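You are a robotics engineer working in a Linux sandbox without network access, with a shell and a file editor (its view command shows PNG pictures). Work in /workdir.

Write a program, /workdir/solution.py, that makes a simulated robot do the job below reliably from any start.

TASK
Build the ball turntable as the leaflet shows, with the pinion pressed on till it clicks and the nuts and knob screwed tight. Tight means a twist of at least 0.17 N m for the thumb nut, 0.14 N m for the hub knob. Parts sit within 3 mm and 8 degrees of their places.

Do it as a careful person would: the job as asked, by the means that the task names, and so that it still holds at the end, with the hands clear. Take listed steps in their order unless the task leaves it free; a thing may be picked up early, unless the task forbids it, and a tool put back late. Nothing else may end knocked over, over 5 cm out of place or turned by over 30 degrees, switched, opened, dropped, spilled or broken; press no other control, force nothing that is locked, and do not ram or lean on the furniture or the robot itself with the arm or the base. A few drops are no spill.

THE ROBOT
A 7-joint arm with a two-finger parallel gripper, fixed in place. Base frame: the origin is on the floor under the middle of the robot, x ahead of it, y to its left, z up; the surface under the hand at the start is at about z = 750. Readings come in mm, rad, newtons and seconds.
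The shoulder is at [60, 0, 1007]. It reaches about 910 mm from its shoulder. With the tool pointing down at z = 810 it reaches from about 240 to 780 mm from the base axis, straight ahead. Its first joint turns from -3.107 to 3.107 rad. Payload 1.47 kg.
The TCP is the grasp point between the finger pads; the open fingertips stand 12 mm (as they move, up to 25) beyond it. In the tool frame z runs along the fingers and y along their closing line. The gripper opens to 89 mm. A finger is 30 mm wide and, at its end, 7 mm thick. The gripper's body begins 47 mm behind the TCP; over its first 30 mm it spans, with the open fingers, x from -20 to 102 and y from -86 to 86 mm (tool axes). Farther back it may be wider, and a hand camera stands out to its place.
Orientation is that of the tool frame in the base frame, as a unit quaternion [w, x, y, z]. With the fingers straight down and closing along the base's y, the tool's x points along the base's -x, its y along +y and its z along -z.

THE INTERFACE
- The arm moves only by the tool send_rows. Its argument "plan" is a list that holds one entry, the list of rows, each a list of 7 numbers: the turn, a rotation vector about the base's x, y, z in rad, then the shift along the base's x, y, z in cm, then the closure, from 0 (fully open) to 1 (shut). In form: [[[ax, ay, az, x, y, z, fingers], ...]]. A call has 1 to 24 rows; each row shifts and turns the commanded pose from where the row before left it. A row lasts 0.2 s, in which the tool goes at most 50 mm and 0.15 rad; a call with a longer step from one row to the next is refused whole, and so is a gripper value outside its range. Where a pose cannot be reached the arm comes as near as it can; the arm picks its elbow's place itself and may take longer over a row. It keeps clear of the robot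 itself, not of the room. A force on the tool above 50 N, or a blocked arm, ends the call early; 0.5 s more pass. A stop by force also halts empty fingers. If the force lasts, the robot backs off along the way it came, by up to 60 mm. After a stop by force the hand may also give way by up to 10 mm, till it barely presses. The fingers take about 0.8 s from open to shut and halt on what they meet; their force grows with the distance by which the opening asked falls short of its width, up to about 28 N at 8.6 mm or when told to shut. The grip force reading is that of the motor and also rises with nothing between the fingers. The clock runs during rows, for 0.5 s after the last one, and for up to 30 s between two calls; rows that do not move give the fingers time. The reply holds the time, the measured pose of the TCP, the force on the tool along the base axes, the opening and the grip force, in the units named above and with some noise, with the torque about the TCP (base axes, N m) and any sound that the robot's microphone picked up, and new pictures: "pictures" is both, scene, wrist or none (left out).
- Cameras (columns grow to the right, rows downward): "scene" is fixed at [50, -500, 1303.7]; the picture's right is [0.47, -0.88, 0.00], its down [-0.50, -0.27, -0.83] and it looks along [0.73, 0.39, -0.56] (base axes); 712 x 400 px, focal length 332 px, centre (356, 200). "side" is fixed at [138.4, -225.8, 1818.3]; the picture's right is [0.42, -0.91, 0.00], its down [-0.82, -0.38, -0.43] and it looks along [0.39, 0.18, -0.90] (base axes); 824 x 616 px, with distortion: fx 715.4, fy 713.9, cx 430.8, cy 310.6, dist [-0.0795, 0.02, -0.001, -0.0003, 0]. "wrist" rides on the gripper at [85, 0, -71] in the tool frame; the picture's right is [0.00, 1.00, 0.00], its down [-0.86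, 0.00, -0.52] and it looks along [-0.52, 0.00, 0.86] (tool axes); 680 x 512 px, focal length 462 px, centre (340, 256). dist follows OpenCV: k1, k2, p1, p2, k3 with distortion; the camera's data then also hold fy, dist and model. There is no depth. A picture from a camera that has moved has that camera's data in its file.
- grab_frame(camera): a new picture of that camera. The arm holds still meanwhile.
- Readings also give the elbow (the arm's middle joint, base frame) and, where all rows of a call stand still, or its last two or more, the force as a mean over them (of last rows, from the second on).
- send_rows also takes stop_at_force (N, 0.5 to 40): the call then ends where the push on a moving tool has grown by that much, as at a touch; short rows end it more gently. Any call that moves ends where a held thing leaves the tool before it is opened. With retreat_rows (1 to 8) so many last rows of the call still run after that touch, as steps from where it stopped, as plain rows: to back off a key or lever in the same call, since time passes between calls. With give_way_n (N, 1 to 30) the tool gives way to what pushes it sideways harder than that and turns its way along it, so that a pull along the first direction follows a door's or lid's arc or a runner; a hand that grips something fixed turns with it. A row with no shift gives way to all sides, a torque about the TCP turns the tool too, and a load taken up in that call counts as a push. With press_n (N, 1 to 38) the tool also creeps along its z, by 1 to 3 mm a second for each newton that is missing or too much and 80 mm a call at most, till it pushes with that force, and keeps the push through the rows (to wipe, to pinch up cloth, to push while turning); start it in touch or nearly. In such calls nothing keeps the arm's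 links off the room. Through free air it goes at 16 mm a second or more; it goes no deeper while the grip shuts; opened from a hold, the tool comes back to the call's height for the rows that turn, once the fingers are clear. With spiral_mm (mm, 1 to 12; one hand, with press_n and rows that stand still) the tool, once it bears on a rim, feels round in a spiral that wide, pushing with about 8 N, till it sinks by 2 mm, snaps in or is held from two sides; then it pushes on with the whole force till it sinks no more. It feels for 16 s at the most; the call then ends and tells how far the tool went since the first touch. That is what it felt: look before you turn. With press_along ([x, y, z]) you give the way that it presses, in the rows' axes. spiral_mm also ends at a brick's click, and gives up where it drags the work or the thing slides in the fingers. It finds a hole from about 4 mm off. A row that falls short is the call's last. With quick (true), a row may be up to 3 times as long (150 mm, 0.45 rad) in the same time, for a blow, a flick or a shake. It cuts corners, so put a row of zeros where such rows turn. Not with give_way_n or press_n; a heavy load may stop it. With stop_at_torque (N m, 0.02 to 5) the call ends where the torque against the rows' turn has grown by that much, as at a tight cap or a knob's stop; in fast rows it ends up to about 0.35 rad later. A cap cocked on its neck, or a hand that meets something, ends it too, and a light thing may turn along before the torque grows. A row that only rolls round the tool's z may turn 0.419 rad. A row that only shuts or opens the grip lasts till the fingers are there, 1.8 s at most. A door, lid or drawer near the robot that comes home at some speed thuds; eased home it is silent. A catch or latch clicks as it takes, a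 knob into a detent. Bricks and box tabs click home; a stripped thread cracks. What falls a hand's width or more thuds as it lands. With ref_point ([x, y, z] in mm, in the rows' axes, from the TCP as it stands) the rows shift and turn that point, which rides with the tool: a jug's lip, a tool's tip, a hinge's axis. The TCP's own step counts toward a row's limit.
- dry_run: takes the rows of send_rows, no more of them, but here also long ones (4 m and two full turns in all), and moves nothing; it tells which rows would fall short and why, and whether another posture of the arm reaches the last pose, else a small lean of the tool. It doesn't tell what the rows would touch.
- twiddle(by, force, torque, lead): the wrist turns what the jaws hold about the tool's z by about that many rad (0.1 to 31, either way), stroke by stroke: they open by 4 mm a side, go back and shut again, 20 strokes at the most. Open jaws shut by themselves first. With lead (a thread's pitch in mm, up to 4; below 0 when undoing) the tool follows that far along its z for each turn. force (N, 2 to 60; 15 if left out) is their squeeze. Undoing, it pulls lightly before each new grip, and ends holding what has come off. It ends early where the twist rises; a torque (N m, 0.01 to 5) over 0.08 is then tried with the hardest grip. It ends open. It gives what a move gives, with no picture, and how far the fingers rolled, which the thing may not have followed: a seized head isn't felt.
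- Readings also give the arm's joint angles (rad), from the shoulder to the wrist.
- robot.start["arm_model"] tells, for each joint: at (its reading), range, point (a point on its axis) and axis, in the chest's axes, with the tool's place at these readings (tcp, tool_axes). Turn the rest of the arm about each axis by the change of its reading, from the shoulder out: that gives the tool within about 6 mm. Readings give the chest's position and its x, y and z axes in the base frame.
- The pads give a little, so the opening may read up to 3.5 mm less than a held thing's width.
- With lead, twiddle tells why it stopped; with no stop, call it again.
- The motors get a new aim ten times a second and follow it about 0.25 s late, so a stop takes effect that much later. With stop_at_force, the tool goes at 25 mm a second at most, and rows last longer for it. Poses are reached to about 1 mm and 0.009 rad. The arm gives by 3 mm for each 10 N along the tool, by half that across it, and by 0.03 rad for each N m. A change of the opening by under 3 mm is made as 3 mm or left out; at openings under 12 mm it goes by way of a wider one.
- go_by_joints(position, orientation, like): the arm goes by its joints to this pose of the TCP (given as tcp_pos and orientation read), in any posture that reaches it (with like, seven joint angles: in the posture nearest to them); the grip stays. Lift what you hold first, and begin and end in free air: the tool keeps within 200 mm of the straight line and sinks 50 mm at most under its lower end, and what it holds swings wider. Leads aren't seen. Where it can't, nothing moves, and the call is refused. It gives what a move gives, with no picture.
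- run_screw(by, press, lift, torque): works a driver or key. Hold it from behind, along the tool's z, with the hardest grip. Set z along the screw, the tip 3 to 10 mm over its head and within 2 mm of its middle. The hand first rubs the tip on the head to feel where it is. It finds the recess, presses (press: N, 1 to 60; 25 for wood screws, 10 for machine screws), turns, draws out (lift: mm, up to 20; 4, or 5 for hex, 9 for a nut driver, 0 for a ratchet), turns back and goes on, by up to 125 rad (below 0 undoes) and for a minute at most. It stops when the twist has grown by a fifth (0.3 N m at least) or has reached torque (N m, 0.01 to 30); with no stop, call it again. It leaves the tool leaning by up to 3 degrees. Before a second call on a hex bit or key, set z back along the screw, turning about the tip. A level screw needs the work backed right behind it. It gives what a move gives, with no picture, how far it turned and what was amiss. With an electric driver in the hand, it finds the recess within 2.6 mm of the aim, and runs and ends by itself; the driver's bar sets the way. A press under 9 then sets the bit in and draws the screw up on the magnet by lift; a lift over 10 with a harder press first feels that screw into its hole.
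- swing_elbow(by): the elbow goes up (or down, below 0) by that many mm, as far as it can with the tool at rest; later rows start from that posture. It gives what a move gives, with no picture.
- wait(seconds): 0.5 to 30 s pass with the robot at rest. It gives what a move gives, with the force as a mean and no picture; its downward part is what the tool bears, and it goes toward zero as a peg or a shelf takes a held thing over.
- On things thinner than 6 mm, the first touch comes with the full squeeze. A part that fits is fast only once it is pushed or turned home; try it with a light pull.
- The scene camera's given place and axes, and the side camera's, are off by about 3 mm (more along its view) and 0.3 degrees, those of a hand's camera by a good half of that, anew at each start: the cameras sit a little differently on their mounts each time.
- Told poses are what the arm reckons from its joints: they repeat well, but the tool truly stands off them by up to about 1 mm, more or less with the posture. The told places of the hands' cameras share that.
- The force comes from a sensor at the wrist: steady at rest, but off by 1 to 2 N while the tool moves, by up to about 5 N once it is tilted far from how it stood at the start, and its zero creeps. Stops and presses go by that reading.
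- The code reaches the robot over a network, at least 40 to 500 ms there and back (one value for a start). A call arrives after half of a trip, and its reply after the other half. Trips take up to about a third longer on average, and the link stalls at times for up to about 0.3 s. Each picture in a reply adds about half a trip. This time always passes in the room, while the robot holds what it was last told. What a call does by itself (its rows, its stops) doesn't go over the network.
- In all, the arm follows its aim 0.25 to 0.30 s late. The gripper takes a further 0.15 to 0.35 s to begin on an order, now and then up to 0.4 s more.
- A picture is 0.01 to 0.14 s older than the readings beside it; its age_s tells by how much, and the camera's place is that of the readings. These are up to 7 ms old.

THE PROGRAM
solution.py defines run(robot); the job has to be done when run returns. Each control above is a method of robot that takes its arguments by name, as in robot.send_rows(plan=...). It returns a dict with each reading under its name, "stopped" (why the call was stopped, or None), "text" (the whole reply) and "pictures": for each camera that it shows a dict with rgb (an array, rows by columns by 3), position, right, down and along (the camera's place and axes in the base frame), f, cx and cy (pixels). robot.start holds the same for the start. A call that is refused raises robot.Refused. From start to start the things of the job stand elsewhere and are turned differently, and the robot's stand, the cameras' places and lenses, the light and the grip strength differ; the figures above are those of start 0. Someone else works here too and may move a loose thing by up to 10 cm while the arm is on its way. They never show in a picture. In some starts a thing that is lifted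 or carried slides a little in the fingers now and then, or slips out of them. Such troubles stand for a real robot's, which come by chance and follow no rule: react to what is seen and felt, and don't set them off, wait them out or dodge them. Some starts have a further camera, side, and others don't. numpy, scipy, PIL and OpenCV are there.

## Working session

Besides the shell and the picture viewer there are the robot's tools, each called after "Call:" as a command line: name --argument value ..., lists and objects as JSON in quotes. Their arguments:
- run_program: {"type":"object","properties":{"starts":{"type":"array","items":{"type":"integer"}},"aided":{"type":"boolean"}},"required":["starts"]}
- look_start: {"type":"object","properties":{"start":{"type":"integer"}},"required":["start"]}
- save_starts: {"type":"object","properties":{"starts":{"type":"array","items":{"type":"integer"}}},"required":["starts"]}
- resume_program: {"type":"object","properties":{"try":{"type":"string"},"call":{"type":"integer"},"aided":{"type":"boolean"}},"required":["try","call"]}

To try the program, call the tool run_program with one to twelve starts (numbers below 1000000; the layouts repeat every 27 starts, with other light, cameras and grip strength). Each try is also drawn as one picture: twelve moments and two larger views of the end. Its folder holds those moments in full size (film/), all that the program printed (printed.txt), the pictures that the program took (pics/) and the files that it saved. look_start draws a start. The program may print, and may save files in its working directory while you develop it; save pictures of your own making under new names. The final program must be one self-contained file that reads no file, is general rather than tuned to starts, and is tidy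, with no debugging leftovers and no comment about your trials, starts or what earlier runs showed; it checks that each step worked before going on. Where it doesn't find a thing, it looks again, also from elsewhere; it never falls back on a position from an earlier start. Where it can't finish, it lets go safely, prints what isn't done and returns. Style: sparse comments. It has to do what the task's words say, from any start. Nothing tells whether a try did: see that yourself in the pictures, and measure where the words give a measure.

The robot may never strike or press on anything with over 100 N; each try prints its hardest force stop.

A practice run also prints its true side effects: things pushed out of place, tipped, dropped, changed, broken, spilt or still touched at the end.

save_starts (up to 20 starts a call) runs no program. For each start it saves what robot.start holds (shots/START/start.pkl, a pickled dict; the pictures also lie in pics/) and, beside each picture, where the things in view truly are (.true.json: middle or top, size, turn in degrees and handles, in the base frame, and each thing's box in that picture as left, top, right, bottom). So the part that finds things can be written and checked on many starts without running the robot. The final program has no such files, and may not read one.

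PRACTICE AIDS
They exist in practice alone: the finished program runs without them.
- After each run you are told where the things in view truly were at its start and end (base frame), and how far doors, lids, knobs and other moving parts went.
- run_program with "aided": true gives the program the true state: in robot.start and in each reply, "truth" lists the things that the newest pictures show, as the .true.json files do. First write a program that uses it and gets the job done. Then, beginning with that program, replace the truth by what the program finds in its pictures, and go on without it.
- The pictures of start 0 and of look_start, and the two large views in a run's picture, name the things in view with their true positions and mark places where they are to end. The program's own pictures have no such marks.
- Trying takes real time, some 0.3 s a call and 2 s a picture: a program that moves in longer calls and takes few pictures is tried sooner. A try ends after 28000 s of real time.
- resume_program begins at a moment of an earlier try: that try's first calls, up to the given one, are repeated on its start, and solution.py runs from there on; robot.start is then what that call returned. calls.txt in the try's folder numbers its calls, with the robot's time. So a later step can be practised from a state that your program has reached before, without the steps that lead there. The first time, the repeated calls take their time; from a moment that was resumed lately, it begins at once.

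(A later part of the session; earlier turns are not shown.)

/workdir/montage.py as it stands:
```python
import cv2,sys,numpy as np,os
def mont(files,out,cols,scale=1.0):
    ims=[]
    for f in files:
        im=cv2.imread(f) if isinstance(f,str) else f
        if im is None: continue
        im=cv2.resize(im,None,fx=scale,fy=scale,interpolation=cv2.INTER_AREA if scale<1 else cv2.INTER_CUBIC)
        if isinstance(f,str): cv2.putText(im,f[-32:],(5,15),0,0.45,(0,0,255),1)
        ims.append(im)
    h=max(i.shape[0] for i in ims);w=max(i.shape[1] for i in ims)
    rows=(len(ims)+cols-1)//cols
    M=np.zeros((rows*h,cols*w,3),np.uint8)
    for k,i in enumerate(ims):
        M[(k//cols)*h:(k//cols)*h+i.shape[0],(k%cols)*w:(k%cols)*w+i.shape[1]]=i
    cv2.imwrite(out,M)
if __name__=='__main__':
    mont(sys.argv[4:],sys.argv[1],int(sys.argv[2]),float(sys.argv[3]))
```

View /workdir/pics/m1.png

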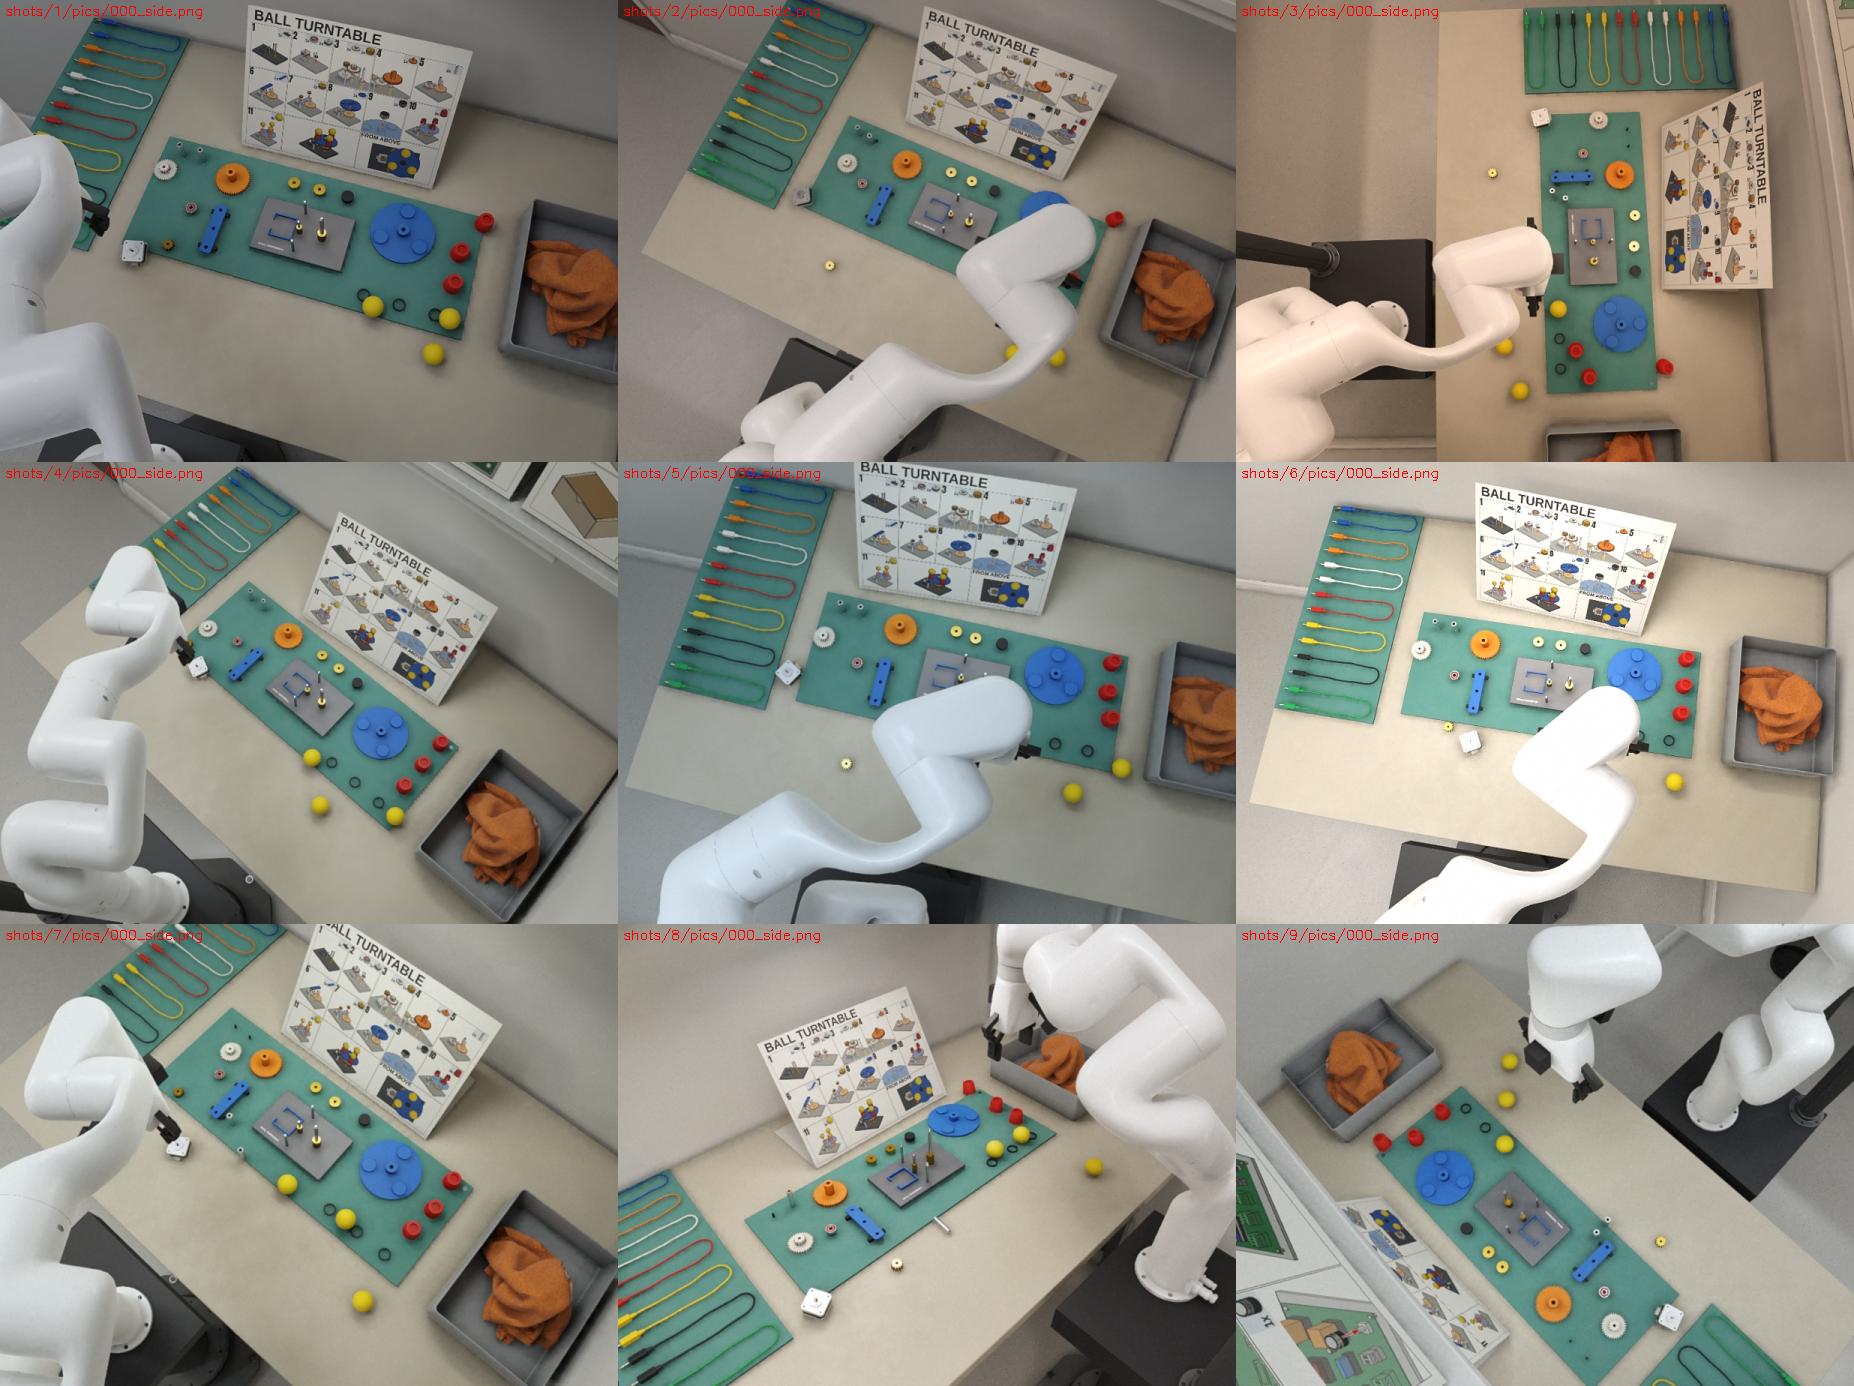

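```bash
cd /workdir; python3 - <<'E'
import pickle,glob,json,os,collections
import numpy as np
T=collections.defaultdict(list)
for i in list(range(30))+[54,55]:
    seen=set()
    for c in ['side','scene','wrist']:
        for t in json.load(open(f'shots/{i}/pics/000_{c}.true.json'))['things']:
            k=(t['name'],tuple(t['centre']))
            if k in seen: continue
            seen.add(k)
            T[t['name']].append((i,t))
for n,l in T.items():
    print('==',n,len(l))
    print('; '.join(f"{i}:({t['centre'][0]:.0f},{t['centre'][1]:.0f},{t['foot_top_z'][0]:.0f}-{t['foot_top_z'][1]:.0f}) y{t['yaw']:.0f}"+(f" T{t['tilt']}" if t['tilt'] else '') for i,t in l))
    print(set(tuple(t['size']) for i,t in l), set(k for i,t in l for k in t))
E
```

```text
== pancake stepper 32
0:(395,332,750-787) y64; 1:(443,189,748-795) y13 T11; 2:(484,338,749-798) y-148 T12; 3:(466,514,756-793) y-167; 4:(500,332,749-798) y67 T12; 5:(516,356,750-787) y150; 6:(415,95,750-787) y29; 7:(385,160,750-787) y30; 8:(445,525,750-796) y121 T9; 9:(511,241,750-796) y108 T10; 10:(394,191,750-787) y13; 11:(510,436,750-798) y112 T11; 12:(511,363,756-793) y-87; 13:(389,117,750-787) y-28; 14:(375,289,750-787) y-53; 15:(325,205,750-787) y-178; 16:(420,299,750-787) y18; 17:(414,244,750-787) y17; 18:(504,349,749-795) y-103 T10; 19:(518,422,756-793) y146; 20:(561,303,750-793) y0 T9; 21:(492,331,749-796) y-45 T10; 22:(497,323,756-793) y177; 23:(384,241,750-787) y-123; 24:(473,253,750-794) y34 T7; 25:(341,107,750-787) y-72; 26:(470,407,756-793) y-116; 27:(395,332,750-787) y64; 28:(443,189,748-795) y13 T11; 29:(484,338,749-798) y-148 T12; 54:(395,332,750-787) y64; 55:(443,189,748-795) y13 T11
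{(49.0, 42.0, 37.0)} {'yaw', 'size', 'box', 'name', 'centre', 'foot_top_z', 'tilt'}
== double gear 32
0:(556,279,756-774) y-17; 1:(639,204,756-774) y-89; 2:(602,275,756-774) y-90; 3:(612,507,756-774) y-139; 4:(596,402,756-774) y149; 5:(612,305,756-774) y7; 6:(620,262,756-774) y-63; 7:(629,241,756-774) y32; 8:(586,475,756-774) y-163; 9:(602,175,756-774) y-90; 10:(579,291,756-774) y-57; 11:(580,392,756-774) y-83; 12:(593,413,756-774) y-113; 13:(622,231,756-774) y-86; 14:(627,371,756-774) y179; 15:(569,313,756-774) y37; 16:(628,267,756-774) y168; 17:(652,375,756-774) y-90; 18:(582,296,756-774) y45; 19:(623,402,756-774) y-109; 20:(667,242,756-774) y-114; 21:(635,396,756-774) y-62; 22:(631,278,756-774) y-58; 23:(603,412,756-774) y-72; 24:(602,175,756-774) y-90; 25:(553,233,756-774) y-148; 26:(566,414,756-774) y165; 27:(556,279,756-774) y-17; 28:(639,204,756-774) y-89; 29:(602,275,756-774) y-90; 54:(556,279,756-774) y-17; 55:(639,204,756-774) y-89
{(47.0, 47.0, 18.0)} {'yaw', 'size', 'box', 'name', 'centre', 'foot_top_z', 'tilt'}
== ball bearing 32
0:(568,215,764-771) y-90; 1:(568,115,764-771) y-90; 2:(568,215,764-771) y-90; 3:(568,415,764-771) y-90; 4:(618,315,764-771) y-90; 5:(568,215,764-771) y-90; 6:(568,165,764-771) y-90; 7:(568,215,764-771) y-90; 8:(568,415,764-771) y-90; 9:(568,115,764-771) y-90; 10:(568,215,764-771) y-90; 11:(568,315,764-771) y-90; 12:(568,315,764-771) y-90; 13:(568,165,764-771) y-90; 14:(568,315,764-771) y-90; 15:(568,215,764-771) y-90; 16:(568,215,764-771) y-90; 17:(618,315,764-771) y-90; 18:(568,215,764-771) y-90; 19:(568,315,764-771) y-90; 20:(618,165,764-771) y-90; 21:(618,315,764-771) y-90; 22:(568,215,764-771) y-90; 23:(568,315,764-771) y-90; 24:(568,115,764-771) y-90; 25:(568,165,764-771) y-90; 26:(568,315,764-771) y-90; 27:(568,215,764-771) y-90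; 28:(568,115,764-771) y-90; 29:(568,215,764-771) y-90; 54:(568,215,764-771) y-90; 55:(568,115,764-771) y-90
{(22.0, 22.0, 7.0)} {'yaw', 'size', 'box', 'name', 'centre', 'foot_top_z', 'tilt'}
== big gear 32
0:(658,158,756-793) y-90; 1:(658,58,756-793) y-90; 2:(658,138,756-793) y-22; 3:(658,358,756-793) y-90; 4:(718,233,756-793) y-75; 5:(667,142,756-793) y61; 6:(658,108,756-793) y-90; 7:(658,158,756-793) y-90; 8:(658,358,756-793) y-90; 9:(658,58,756-793) y-90; 10:(658,158,756-793) y-90; 11:(658,258,756-793) y-90; 12:(658,258,756-793) y-90; 13:(658,108,756-793) y-90; 14:(658,258,756-793) y-90; 15:(646,164,756-793) y170; 16:(658,158,756-793) y-90; 17:(708,258,756-793) y-90; 18:(658,158,756-793) y-90; 19:(658,258,756-793) y-90; 20:(708,108,756-793) y-90; 21:(705,240,756-793) y9; 22:(658,158,756-793) y-90; 23:(658,258,756-793) y-90; 24:(658,58,756-793) y-90; 25:(658,108,756-793) y-90; 26:(658,258,756-793) y-90; 27:(658,158,756-793) y-90; 28:(658,58,756-793) y-90; 29:(658,138,756-793) y-22; 54:(658,158,756-793) y-90; 55:(658,58,756-793) y-90
{(71.0, 71.0, 37.0)} {'yaw', 'size', 'box', 'name', 'centre', 'foot_top_z', 'tilt'}
== spacer tube 64
0:(685,280,756-802) y-90; 0:(501,77,756-802) y43; 1:(685,180,756-802) y-90; 1:(685,134,756-802) y-90; 2:(685,280,756-802) y-90; 2:(677,244,756-802) y-141; 3:(518,294,756-802) y76; 3:(487,313,756-802) y-131; 4:(735,380,756-802) y-90; 4:(735,334,756-802) y-90; 5:(685,280,756-802) y-90; 5:(685,234,756-802) y-90; 6:(685,230,756-802) y-90; 6:(685,184,756-802) y-90; 7:(502,113,756-802) y-62; 7:(461,42,756-802) y121; 8:(435,240,748-763) y86 T90; 8:(685,434,756-802) y-90; 9:(496,20,756-802) y170; 9:(460,18,756-802) y-66; 10:(685,280,756-802) y-90; 10:(685,234,756-802) y-90; 11:(685,380,756-802) y-90; 11:(685,334,756-802) y-90; 12:(685,380,756-802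) y-90; 12:(685,334,756-802) y-90; 13:(685,230,756-802) y-90; 13:(518,213,756-802) y74; 14:(685,380,756-802) y-90; 14:(685,334,756-802) y-90; 15:(685,280,756-802) y-90; 15:(685,234,756-802) y-90; 16:(692,270,756-802) y44; 16:(685,234,756-802) y-90; 17:(743,370,756-802) y28; 17:(553,113,756-802) y0; 18:(685,280,756-802) y-90; 18:(685,234,756-802) y-90; 19:(685,380,756-802) y-90; 19:(685,334,756-802) y-90; 20:(735,230,756-802) y-90; 20:(735,184,756-802) y-90; 21:(735,380,756-802) y-90; 21:(533,153,756-802) y-31; 22:(685,280,756-802) y-90; 22:(685,234,756-802) y-90; 23:(677,372,756-802) y-72; 23:(685,334,756-802) y-90; 24:(685,180,756-802) y-90; 24:(685,134,756-802) y-90; 25:(685,230,756-802) y-90; 25:(685,184,756-802) y-90; 26:(685,380,756-802) y-90; 26:(685,334,756-802) y-90; 27:(685,280,756-802) y-90; 27:(501,77,756-802) y43; 28:(685,180,756-802) y-90; 28:(685,134,756-802) y-90; 29:(685,280,756-802) y-90; 29:(677,244,756-802) y-141; 54:(685,280,756-802) y-90; 54:(501,77,756-802) y43; 55:(685,180,756-802) y-90; 55:(685,134,756-802) y-90
{(12.0, 12.0, 46.0)} {'yaw', 'size', 'box', 'name', 'centre', 'foot_top_z', 'tilt'}
== bridge plate 32
0:(538,155,765-770) y0; 1:(538,55,765-770) y0; 2:(538,155,765-770) y0; 3:(538,355,765-770) y0; 4:(588,255,765-770) y0; 5:(538,155,765-770) y0; 6:(538,105,765-770) y0; 7:(538,155,765-770) y0; 8:(538,355,765-770) y0; 9:(538,55,765-770) y0; 10:(538,155,765-770) y0; 11:(538,255,765-770) y0; 12:(538,255,765-770) y0; 13:(538,105,765-770) y0; 14:(538,255,765-770) y0; 15:(538,155,765-770) y0; 16:(538,155,765-770) y0; 17:(588,255,765-770) y0; 18:(538,155,765-770) y0; 19:(538,255,765-770) y0; 20:(588,105,765-770) y0; 21:(588,255,765-770) y0; 22:(538,155,765-770) y0; 23:(538,255,765-770) y0; 24:(538,55,765-770) y0; 25:(538,105,765-770) y0; 26:(538,255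,765-770) y0; 27:(538,155,765-770) y0; 28:(538,55,765-770) y0; 29:(538,155,765-770) y0; 54:(538,155,765-770) y0; 55:(538,55,765-770) y0
{(106.0, 24.0, 5.0)} {'yaw', 'size', 'box', 'name', 'centre', 'foot_top_z', 'tilt'}
== round platter 32
0:(640,-212,756-776) y-90; 1:(640,-312,756-776) y-90; 2:(675,-226,756-776) y-93; 3:(640,-12,756-776) y-90; 4:(674,-108,756-776) y-104; 5:(640,-212,756-776) y-90; 6:(640,-262,756-776) y-90; 7:(640,-212,756-776) y-90; 8:(666,-16,756-776) y-92; 9:(640,-312,756-776) y-90; 10:(640,-212,756-776) y-90; 11:(640,-112,756-776) y-90; 12:(618,-106,756-776) y86; 13:(640,-262,756-776) y-90; 14:(640,-112,756-776) y-90; 15:(640,-212,756-776) y-90; 16:(640,-212,756-776) y-90; 17:(709,-111,756-776) y-163; 18:(640,-212,756-776) y-90; 19:(640,-112,756-776) y-90; 20:(661,-275,756-776) y83; 21:(690,-112,756-776) y-90; 22:(640,-212,756-776) y-90; 23:(640,-112,756-776) y-90; 24:(640,-312,756-776) y-90; 25:(640,-262,756-776) y-90; 26:(640,-112,756-776) y-90; 27:(640,-212,756-776) y-90; 28:(640,-312,756-776) y-90; 29:(675,-226,756-776) y-93; 54:(640,-212,756-776) y-90; 55:(640,-312,756-776) y-90
{(132.0, 132.0, 20.0)} {'yaw', 'size', 'box', 'name', 'centre', 'foot_top_z', 'tilt'}
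== ball stand 96
0:(695,-332,756-786) y-90; 0:(611,-339,756-786) y176; 0:(550,-346,756-786) y-36; 1:(704,-468,756-786) y73; 1:(627,-432,756-786) y-90; 1:(559,-432,756-786) y-90; 2:(737,-379,749-787) y17 T10; 2:(627,-332,756-786) y-90; 2:(559,-332,756-786) y-90; 3:(741,-117,749-787) y25 T10; 3:(530,-69,756-786) y-91; 3:(559,-132,756-786) y-90; 4:(745,-232,756-786) y-90; 4:(677,-232,756-786) y-90; 4:(609,-232,756-786) y-90; 5:(695,-332,756-786) y-90; 5:(627,-332,756-786) y-90; 5:(570,-347,756-786) y-31; 6:(695,-382,756-786) y-90; 6:(627,-382,756-786) y-90; 6:(559,-382,756-786) y-90; 7:(700,-326,756-786) y110; 7:(627,-332,756-786) y-90; 7:(564,-324,756-786) y-173; 8:(735,-140,749-788) y163 T12; 8:(627,-132,756-786) y-90; 8:(559,-132,756-786) y-90; 9:(690,-479,749-789) y-97 T15; 9:(627,-432,756-786) y-90; 9:(540,-440,756-786) y-48; 10:(694,-383,749-789) y149 T12; 10:(637,-315,756-786) y-116; 10:(573,-354,756-786) y-172; 11:(719,-211,756-786) y178; 11:(659,-255,756-786) y-62; 11:(535,-124,756-786) y-75; 12:(722,-257,748-791) y99 T17; 12:(627,-232,756-786) y-90; 12:(555,-211,756-786) y-77; 13:(716,-399,756-786) y-158; 13:(627,-382,756-786) y-90; 13:(524,-294,756-786) y-69; 14:(691,-284,748-789) y-43 T12; 14:(611,-228,756-786) y178; 14:(543,-215,756-786) y-89; 15:(687,-366,756-786) y-38; 15:(628,-348,756-786) y92; 15:(573,-332,756-786) y-90; 16:(695,-332,756-786) y-90; 16:(627,-332,756-786) y-90; 16:(564,-315,756-786) y-172; 17:(755,-247,756-786) y176; 17:(670,-254,756-786) y-94; 17:(577,-91,756-786) y146; 18:(709,-324,756-786) y38; 18:(627,-332,756-786) y-90; 18:(532,-315,756-786) y-2; 19:(722,-262,749-789) y142 T14; 19:(627,-232,756-786) y-90; 19:(559,-232,756-786) y-90; 20:(769,-380,756-786) y100; 20:(677,-382,756-786) y-90; 20:(609,-382,756-786) y-90; 21:(779,-254,750-789)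 y-8 T16; 21:(677,-232,756-786) y-90; 21:(573,-213,756-786) y21; 22:(700,-383,749-788) y157 T12; 22:(627,-332,756-786) y-90; 22:(528,-220,756-786) y-177; 23:(719,-249,756-786) y4; 23:(627,-232,756-786) y-90; 23:(559,-232,756-786) y-90; 24:(705,-450,756-786) y90; 24:(526,-365,756-786) y-174; 24:(568,-431,756-786) y57; 25:(705,-368,756-786) y-39; 25:(523,-256,756-786) y83; 25:(559,-382,756-786) y-90; 26:(708,-275,748-791) y-133 T15; 26:(620,-253,756-786) y118; 26:(528,-187,756-786) y-170; 27:(695,-332,756-786) y-90; 27:(611,-339,756-786) y176; 27:(550,-346,756-786) y-36; 28:(704,-468,756-786) y73; 28:(627,-432,756-786) y-90; 28:(559,-432,756-786) y-90; 29:(737,-378,749-787) y17 T10; 29:(627,-332,756-786) y-90; 29:(559,-332,756-786) y-90; 54:(695,-332,756-786) y-90; 54:(611,-339,756-786) y176; 54:(550,-346,756-786) y-36; 55:(704,-468,756-786) y73; 55:(627,-432,756-786) y-90; 55:(559,-432,756-786) y-90
{(37.0, 37.0, 30.0)} {'yaw', 'size', 'box', 'name', 'centre', 'foot_top_z', 'tilt'}
== practice ball 96
0:(459,-102,756-796) y-44; 0:(409,-408,750-790) y13; 0:(502,-275,756-796) y-154; 1:(470,-293,756-796) y56; 1:(415,-423,750-790) y-165; 1:(487,-438,756-796) y-15; 2:(492,-170,757-797) y-90; 2:(377,-366,750-790) y-92; 2:(345,-275,750-790) y-104; 3:(492,30,757-797) y-90; 3:(361,-53,750-790) y36; 3:(395,-158,750-790) y133; 4:(516,-32,756-796) y42; 4:(447,-119,750-790) y-73; 4:(539,-261,756-796) y-105; 5:(463,27,756-796) y-152; 5:(397,-294,750-790) y139; 5:(470,-386,750-790) y-138; 6:(481,-131,756-796) y-96; 6:(397,-383,750-790) y92; 6:(359,-266,750-790) y2; 7:(473,-73,756-796) y-60; 7:(393,-336,750-790) y-111; 7:(494,-210,756-796) y125; 8:(507,6,752-800) y115 T12; 8:(317,-118,750-790) y110; 8:(499,-79,756-796) y-178; 9:(492,-270,757-797) y-90; 9:(333,-429,750-790) y167; 9:(410,-356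,750-790) y81; 10:(461,-1,756-796) y-68; 10:(394,-218,750-790) y-12; 10:(444,-385,750-790) y-110; 11:(479,61,756-796) y26; 11:(504,-178,745-807) y-24 T72; 11:(353,-256,750-790) y-80; 12:(459,42,756-796) y-76; 12:(353,-144,750-790) y-81; 12:(482,-178,756-796) y52; 13:(466,-199,756-796) y-138; 13:(468,-439,740-800) y128 T27; 13:(417,-294,750-790) y140; 14:(509,-110,756-796) y83; 14:(311,-165,750-790) y101; 14:(472,-185,756-796) y-155; 15:(483,76,756-796) y-25; 15:(492,-359,756-796) y112; 15:(392,-270,750-790) y81; 16:(499,-198,756-796) y-115; 16:(381,-254,750-790) y-101; 16:(443,-310,750-790) y-167; 17:(508,-81,756-796) y-65; 17:(467,-223,750-790) y178; 17:(598,-141,741-811) y122 T128; 18:(462,-151,756-796) y-121; 18:(402,-267,750-790) y-142; 18:(484,-393,736-804) y-151 T42; 19:(479,31,756-796) y157; 19:(414,-206,750-790) y-93; 19:(492,-212,757-797) y-90; 20:(518,-198,756-796) y34; 20:(409,-326,750-790) y179; 20:(538,-326,756-796) y52; 21:(517,-47,756-796) y64; 21:(435,-142,750-790) y-24; 21:(441,-281,740-800) y-115 T154; 22:(487,-118,756-796) y172; 22:(465,-230,756-796) y-11; 22:(510,-334,756-796) y-17; 23:(515,-83,756-796) y69; 23:(433,-286,750-790) y4; 23:(405,-154,750-790) y-25; 24:(459,-63,756-796) y-165; 24:(411,-436,750-790) y-148; 24:(567,-510,741-799) y83 T76; 25:(464,-29,756-796) y-18; 25:(346,-319,750-790) y-42; 25:(394,-400,750-790) y54; 26:(480,28,756-796) y-42; 26:(325,-122,750-790) y9; 26:(465,-248,756-796) y-37; 27:(459,-102,756-796) y-44; 27:(409,-408,750-790) y13; 27:(502,-275,756-796) y-154; 28:(470,-293,756-796) y56; 28:(415,-423,750-790) y-165; 28:(487,-438,756-796) y-15; 29:(492,-170,757-797) y-90; 29:(377,-366,750-790) y-92; 29:(345,-275,750-790) y-104; 54:(459,-102,756-796) y-44; 54:(409,-408,750-790) y13; 54:(502,-275,756-796) y-154; 55:(470,-293,756-796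) y56; 55:(415,-423,750-790) y-165; 55:(487,-438,756-796) y-15
{(40.0, 40.0, 40.0)} {'yaw', 'size', 'box', 'name', 'centre', 'foot_top_z', 'tilt'}
== thumb nut 64
0:(682,30,756-769) y-90; 0:(682,-25,756-769) y-90; 1:(682,-70,756-769) y-90; 1:(682,-125,756-769) y-90; 2:(682,30,756-769) y-90; 2:(682,-25,756-769) y-90; 3:(689,252,756-769) y-10; 3:(682,175,756-769) y-90; 4:(732,130,756-769) y-90; 4:(732,75,756-769) y-90; 5:(688,20,756-769) y44; 5:(682,-25,756-769) y-90; 6:(682,-20,756-769) y-90; 6:(682,-75,756-769) y-90; 7:(682,30,756-769) y-90; 7:(682,-25,756-769) y-90; 8:(682,230,756-769) y-90; 8:(682,175,756-769) y-90; 9:(682,-70,756-769) y-90; 9:(682,-114,756-769) y114; 10:(682,30,756-769) y-90; 10:(682,-25,756-769) y-90; 11:(678,146,756-769) y-130; 11:(682,75,756-769) y-90; 12:(681,184,756-769) y163; 12:(684,134,756-769) y49; 13:(682,-20,756-769) y-90; 13:(682,-75,756-769) y-90; 14:(682,130,756-769) y-90; 14:(682,75,756-769) y-90; 15:(681,88,756-769) y65; 15:(682,-25,756-769) y-90; 16:(682,30,756-769) y-90; 16:(682,-25,756-769) y-90; 17:(732,130,756-769) y-90; 17:(732,75,756-769) y-90; 18:(682,30,756-769) y-90; 18:(679,74,756-769) y12; 19:(682,130,756-769) y-90; 19:(682,75,756-769) y-90; 20:(729,-2,756-769) y-21; 20:(732,-75,756-769) y-90; 21:(732,114,756-769) y-65; 21:(739,57,756-769) y-85; 22:(682,30,756-769) y-90; 22:(682,-25,756-769) y-90; 23:(687,183,756-769) y29; 23:(682,75,756-769) y-90; 24:(682,-70,756-769) y-90; 24:(682,-125,756-769) y-90; 25:(682,-20,756-769) y-90; 25:(682,-75,756-769) y-90; 26:(684,187,756-769) y69; 26:(682,75,756-769) y-90; 27:(682,30,756-769) y-90; 27:(682,-25,756-769) y-90; 28:(682,-70,756-769) y-90; 28:(682,-125,756-769) y-90; 29:(682,30,756-769) y-90; 29:(682,-25,756-769) y-90; 54:(682,30,756-769) y-90; 54:(682,-25,756-769) y-90; 55:(682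,-70,756-769) y-90; 55:(682,-125,756-769) y-90
{(25.0, 25.0, 13.0)} {'yaw', 'size', 'box', 'name', 'centre', 'foot_top_z', 'tilt'}
```

Call:
look_start --start 8

```text
time: 0.0
tcp_pos: [531.7, -44.9, 1013.9]
orientation: [0.001, 0.0, 1.0, 0.001]
ft_force: [0.0, 0.0, 0.0]
moment: [0.0, 0.0, 0.0]
finger_gap: 88.9
grasp_force: 0.1
joint angles: [-1.885, -0.812, 1.335, 1.861, 0.785, 1.536, 2.457]
elbow: [170.9, 178.0, 1218.0]
chest position: [0.1, 0.1, 1007.0]
chest axes: [[1.0, 0.0004, 0.0], [-0.0004, 1.0, 0.0], [0.0, 0.0, 1.0]]
pictures: runs/003_start8/pics/000_scene.png, runs/003_start8/pics/000_wrist.png, runs/003_start8/pics/000_side.png
```

```bash
cd /workdir; python3 montage.py pics/m2.png 3 0.75 $(for i in 10 11 12 13 14 15 16 17 18; do echo shots/$i/pics/000_side.png; done); python3 montage.py pics/m3.png 3 0.75 $(for i in 19 20 21 22 23 24 25 26 27; do echo shots/$i/pics/000_side.png; done)
```

```text
(no output)
```

View /workdir/pics/m2.png

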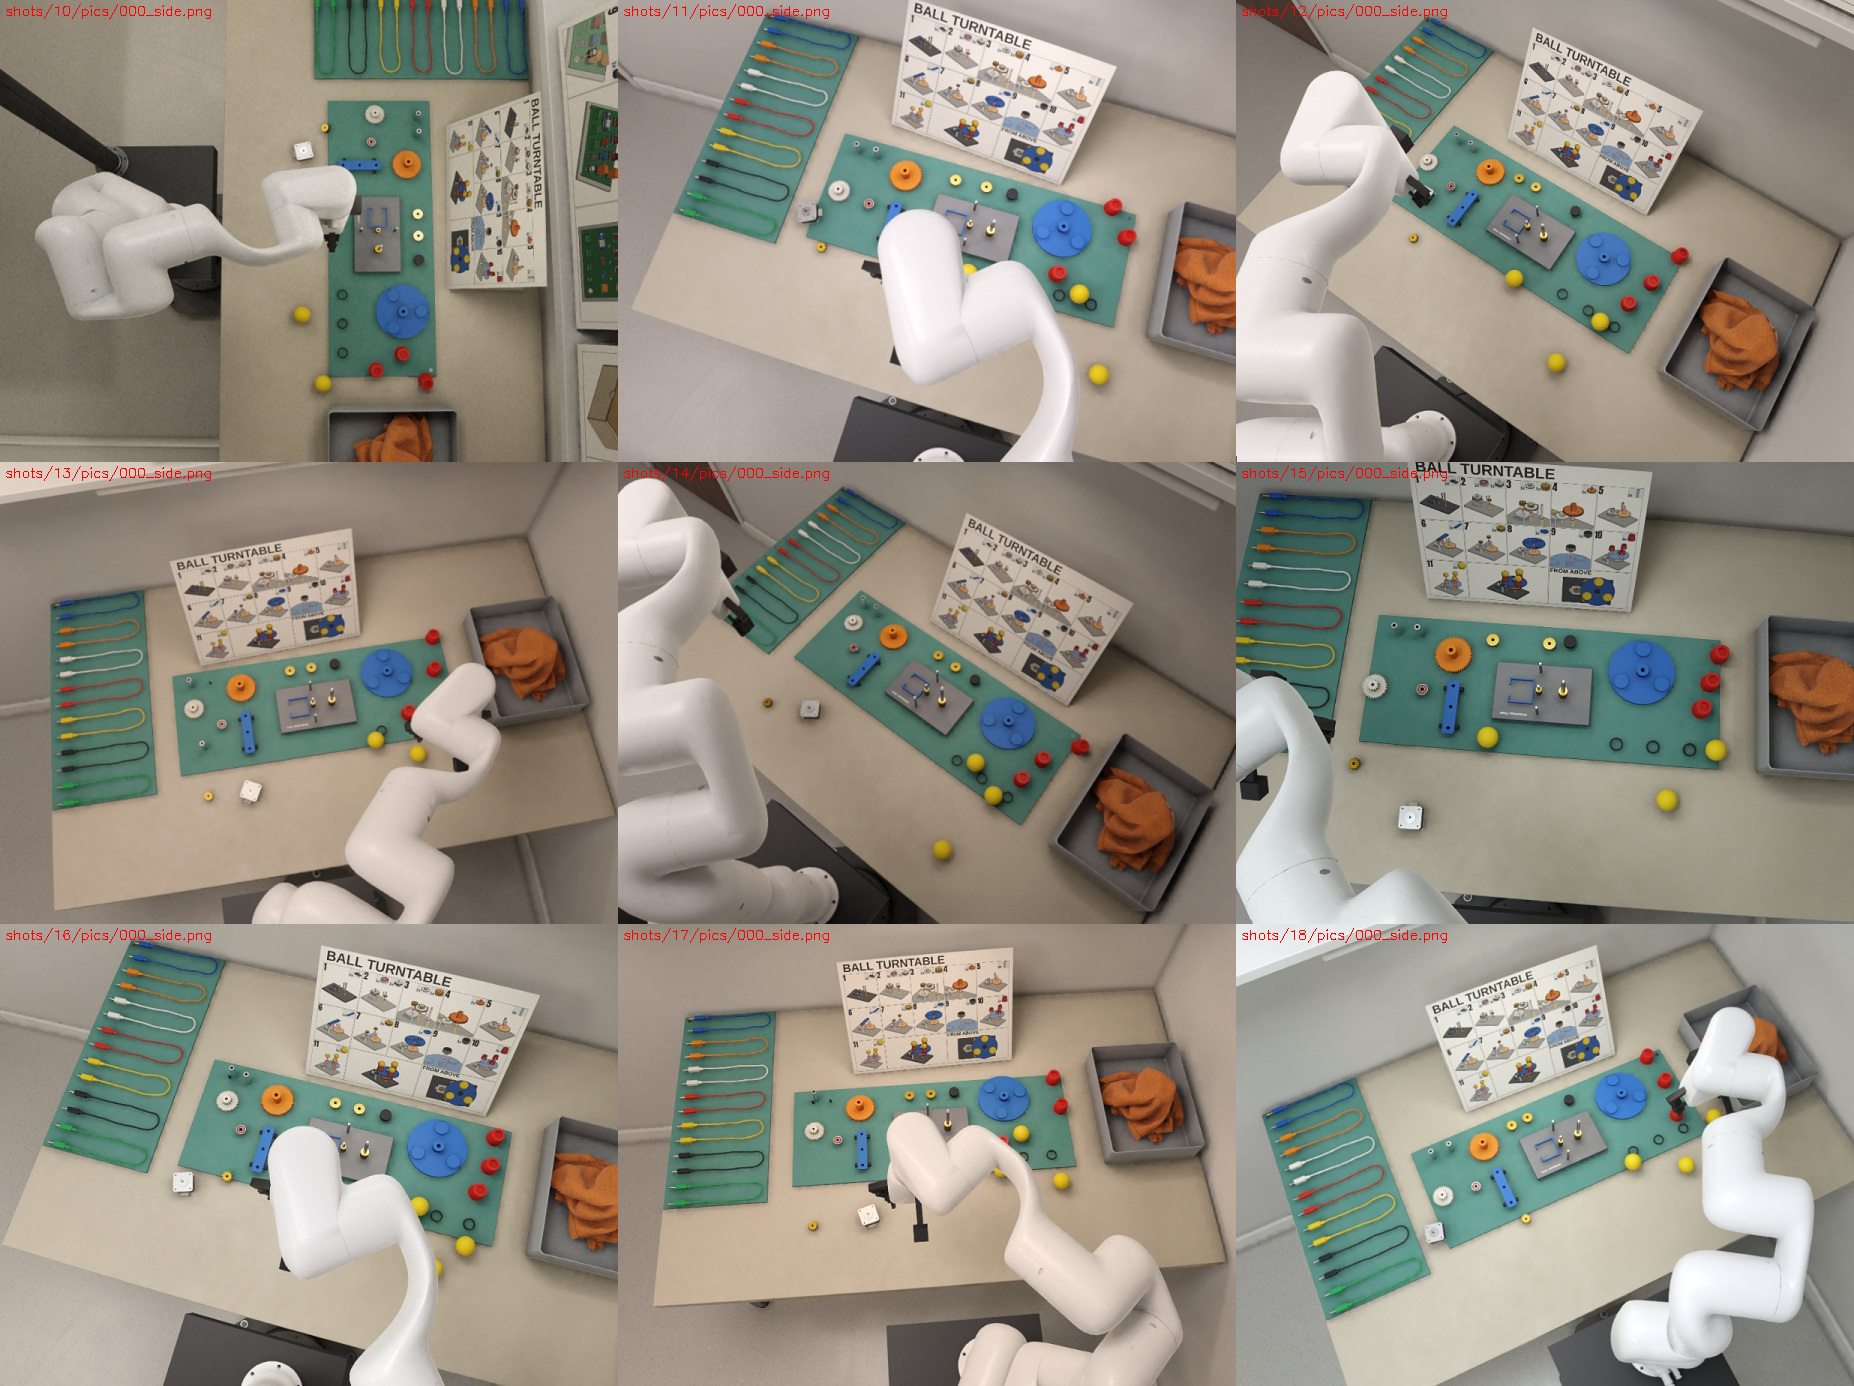

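View /workdir/pics/m3.png

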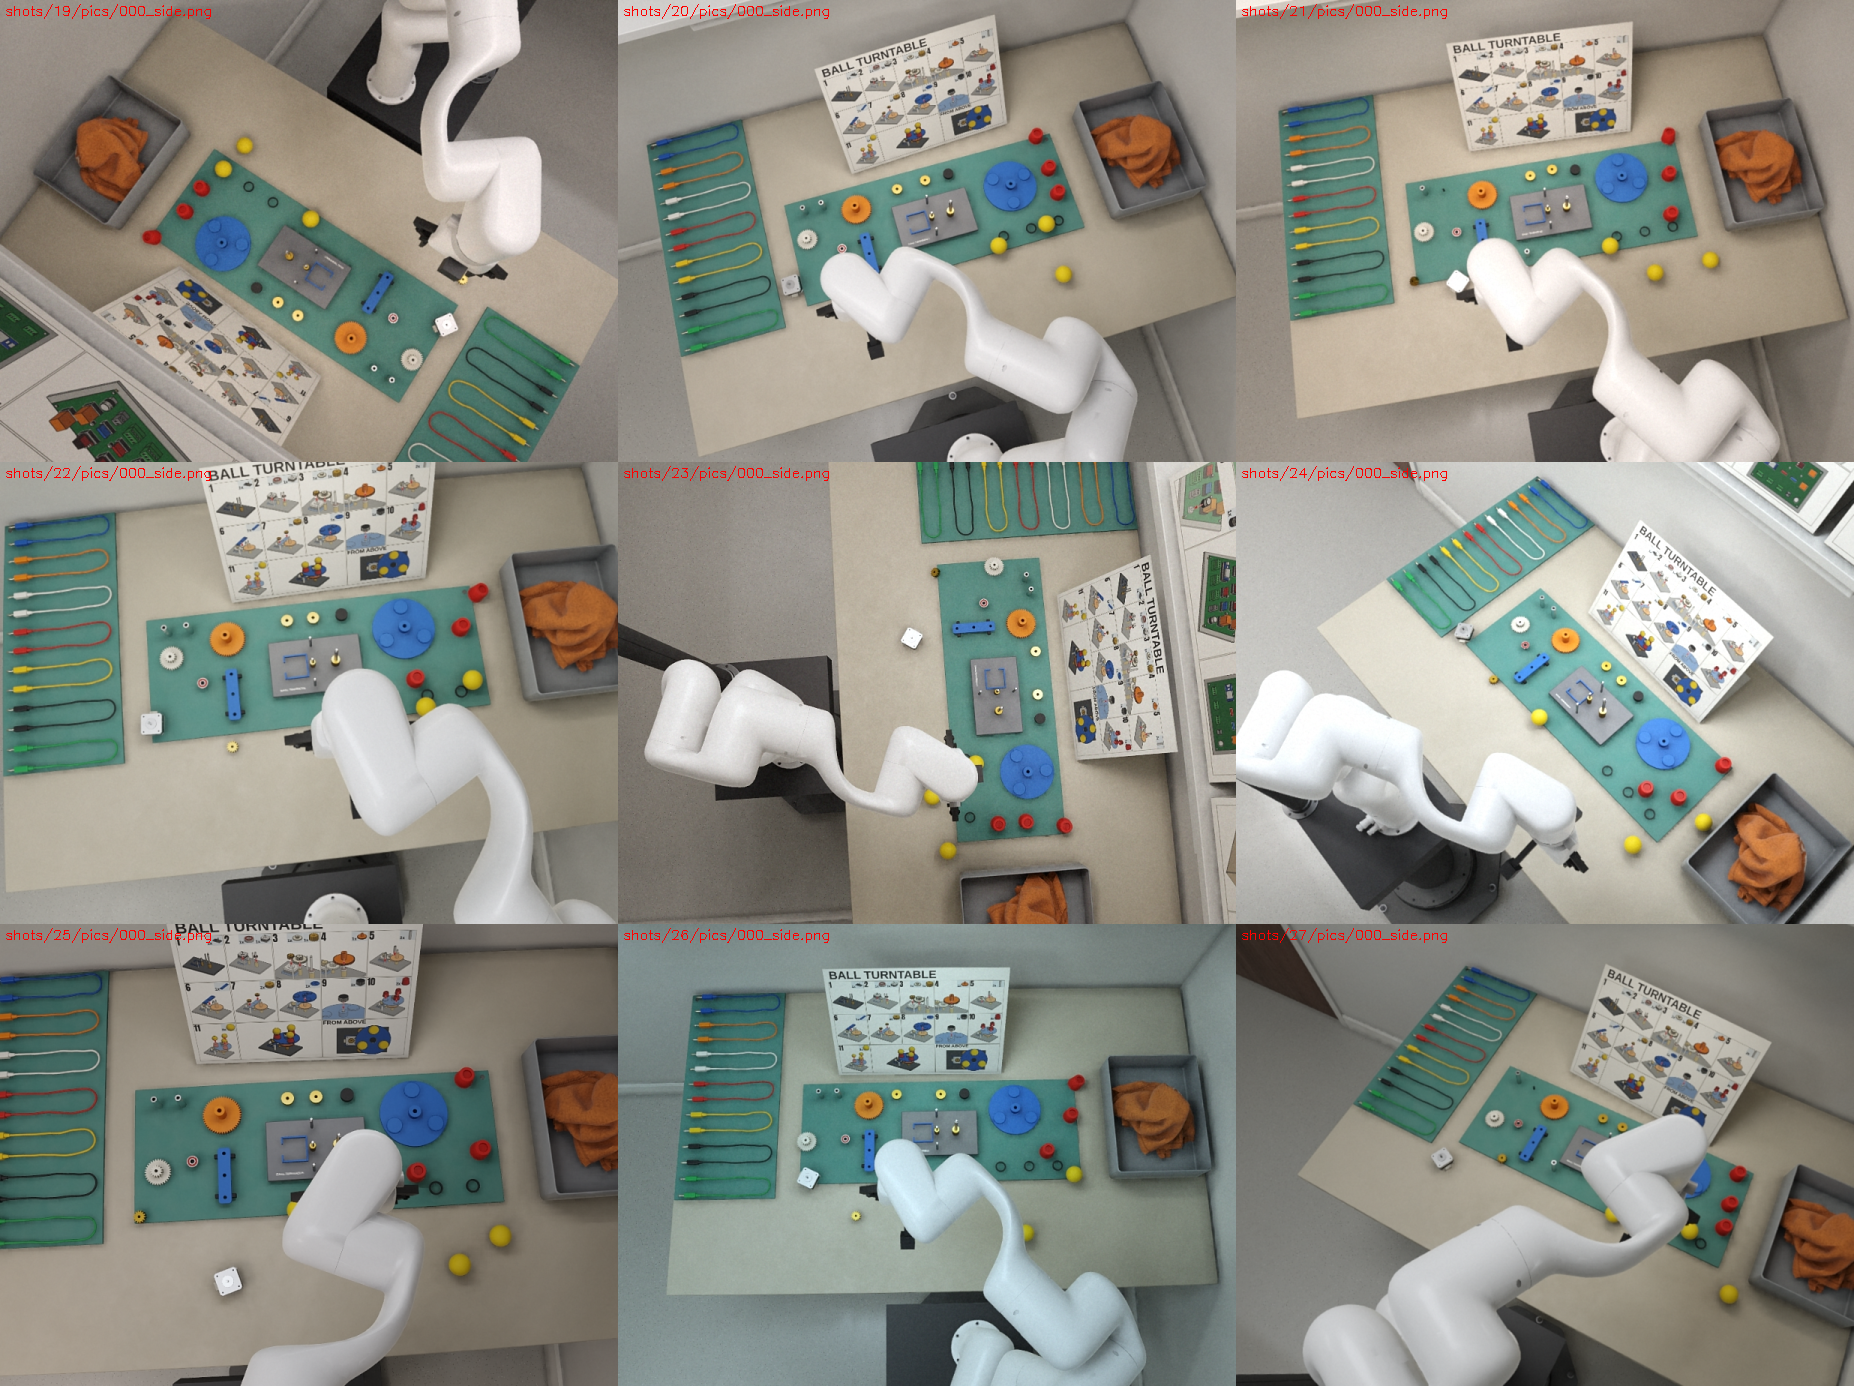

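View /workdir/runs/003_start8/pics/000_side.png

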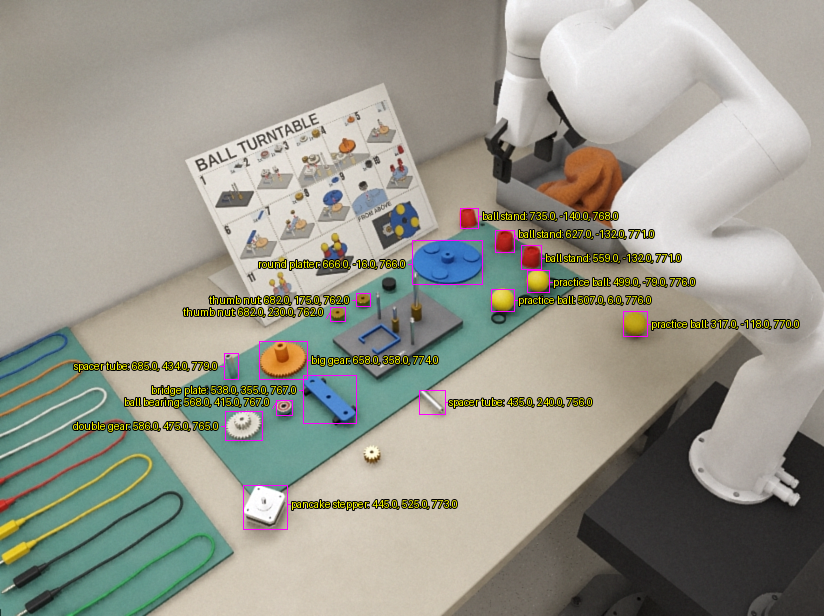

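```bash
cd /workdir; cat > lib0.py <<'E'
import numpy as np, time
from scipy.spatial.transform import Rotation as Rot
DOWN=np.diag([-1.,1.,-1.])
def Rz(a): return Rot.from_rotvec([0,0,a]).as_matrix()
def Ry(a): return Rot.from_rotvec([0,a,0]).as_matrix()
def Rx(a): return Rot.from_rotvec([a,0,0]).as_matrix()
def quatR(q): return Rot.from_quat([q[1],q[2],q[3],q[0]]).as_matrix()
class Arm:
    def __init__(s,robot):
        s.r=robot; s.take(robot.start); s.grip=max(0,1-s.last['finger_gap']/89.) if s.last['grasp_force']<3 else 1.0
    def take(s,rep):
        s.last=rep; s.p=np.array(rep['tcp_pos'],float); s.R=quatR(rep['orientation']); return rep
    def send(s,rows,**k):
        return s.take(s.r.send_rows(plan=[[[float(v) for v in r] for r in rows]],**k))
    def rows(s,p,R=None,step=40,astep=0.14):
        d=np.array(p,float)-s.p
        w=Rot.from_matrix(R@s.R.T).as_rotvec() if R is not None else np.zeros(3)
        n=int(max(1,np.ceil(np.linalg.norm(d)/step),np.ceil(np.linalg.norm(w)/astep)))
        return [[*(w/n),*(d/n/10),s.grip]]*n
    def move(s,p,R=None,step=40,astep=0.14,**k):
        rows=s.rows(p,R,step,astep)
        while len(rows)>24:
            s.send(rows[:24]); rows=rows[24:]
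        return s.send(rows,**k)
    def fingers(s,c,n=1,**k):
        s.grip=c
        return s.send([[0,0,0,0,0,0,c]]*n,**k)
    def show(s,tag=''):
        l=s.last
        print(tag,'t',l['time'],'p',l['tcp_pos'],'q',l['orientation'],'F',l['ft_force'],'M',l['moment'],'gap',l['finger_gap'],l['grasp_force'],'j',l['joint angles'],'stop',l['stopped'])
E
cat > solution.py <<'E'
import sys; sys.path.insert(0,'/workdir')
from lib0 import *
def run(robot):
    a=Arm(robot)
    print(time.time())
    def shot(p,R,tag):
        a.move(p,R); a.show(tag)
        r=robot.grab_frame(camera='wrist')
        print('  want',p,'cam',r['pictures']['wrist']['position'],time.time())
    shot([500,200,1050],DOWN,'a')
    print(a.last['text'])
    R=Ry(-0.45)@DOWN
    shot([620,30,1050],R,'leaf')
    for y in (130,30,-70):
        shot([700,y,1030],R,'leaf top')
    for y in (-70,30,130):
        shot([680,y,930],R,'leaf low')
    shot([560,20,900],DOWN,'base')
    shot([590,0,870],DOWN,'base')
    shot([520,0,850],Ry(-0.6)@DOWN,'base')
    shot([560,200,850],DOWN,'l')
    shot([660,220,850],DOWN,'l')
    shot([400,300,850],DOWN,'l')
    shot([460,200,830],DOWN,'l')
    shot([500,200,900],DOWN,'l')
    shot([670,-20,900],DOWN,'l')
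    shot([620,-220,860],DOWN,'l')
    shot([600,-330,840],DOWN,'l')
E
```

```text
(no output)
```

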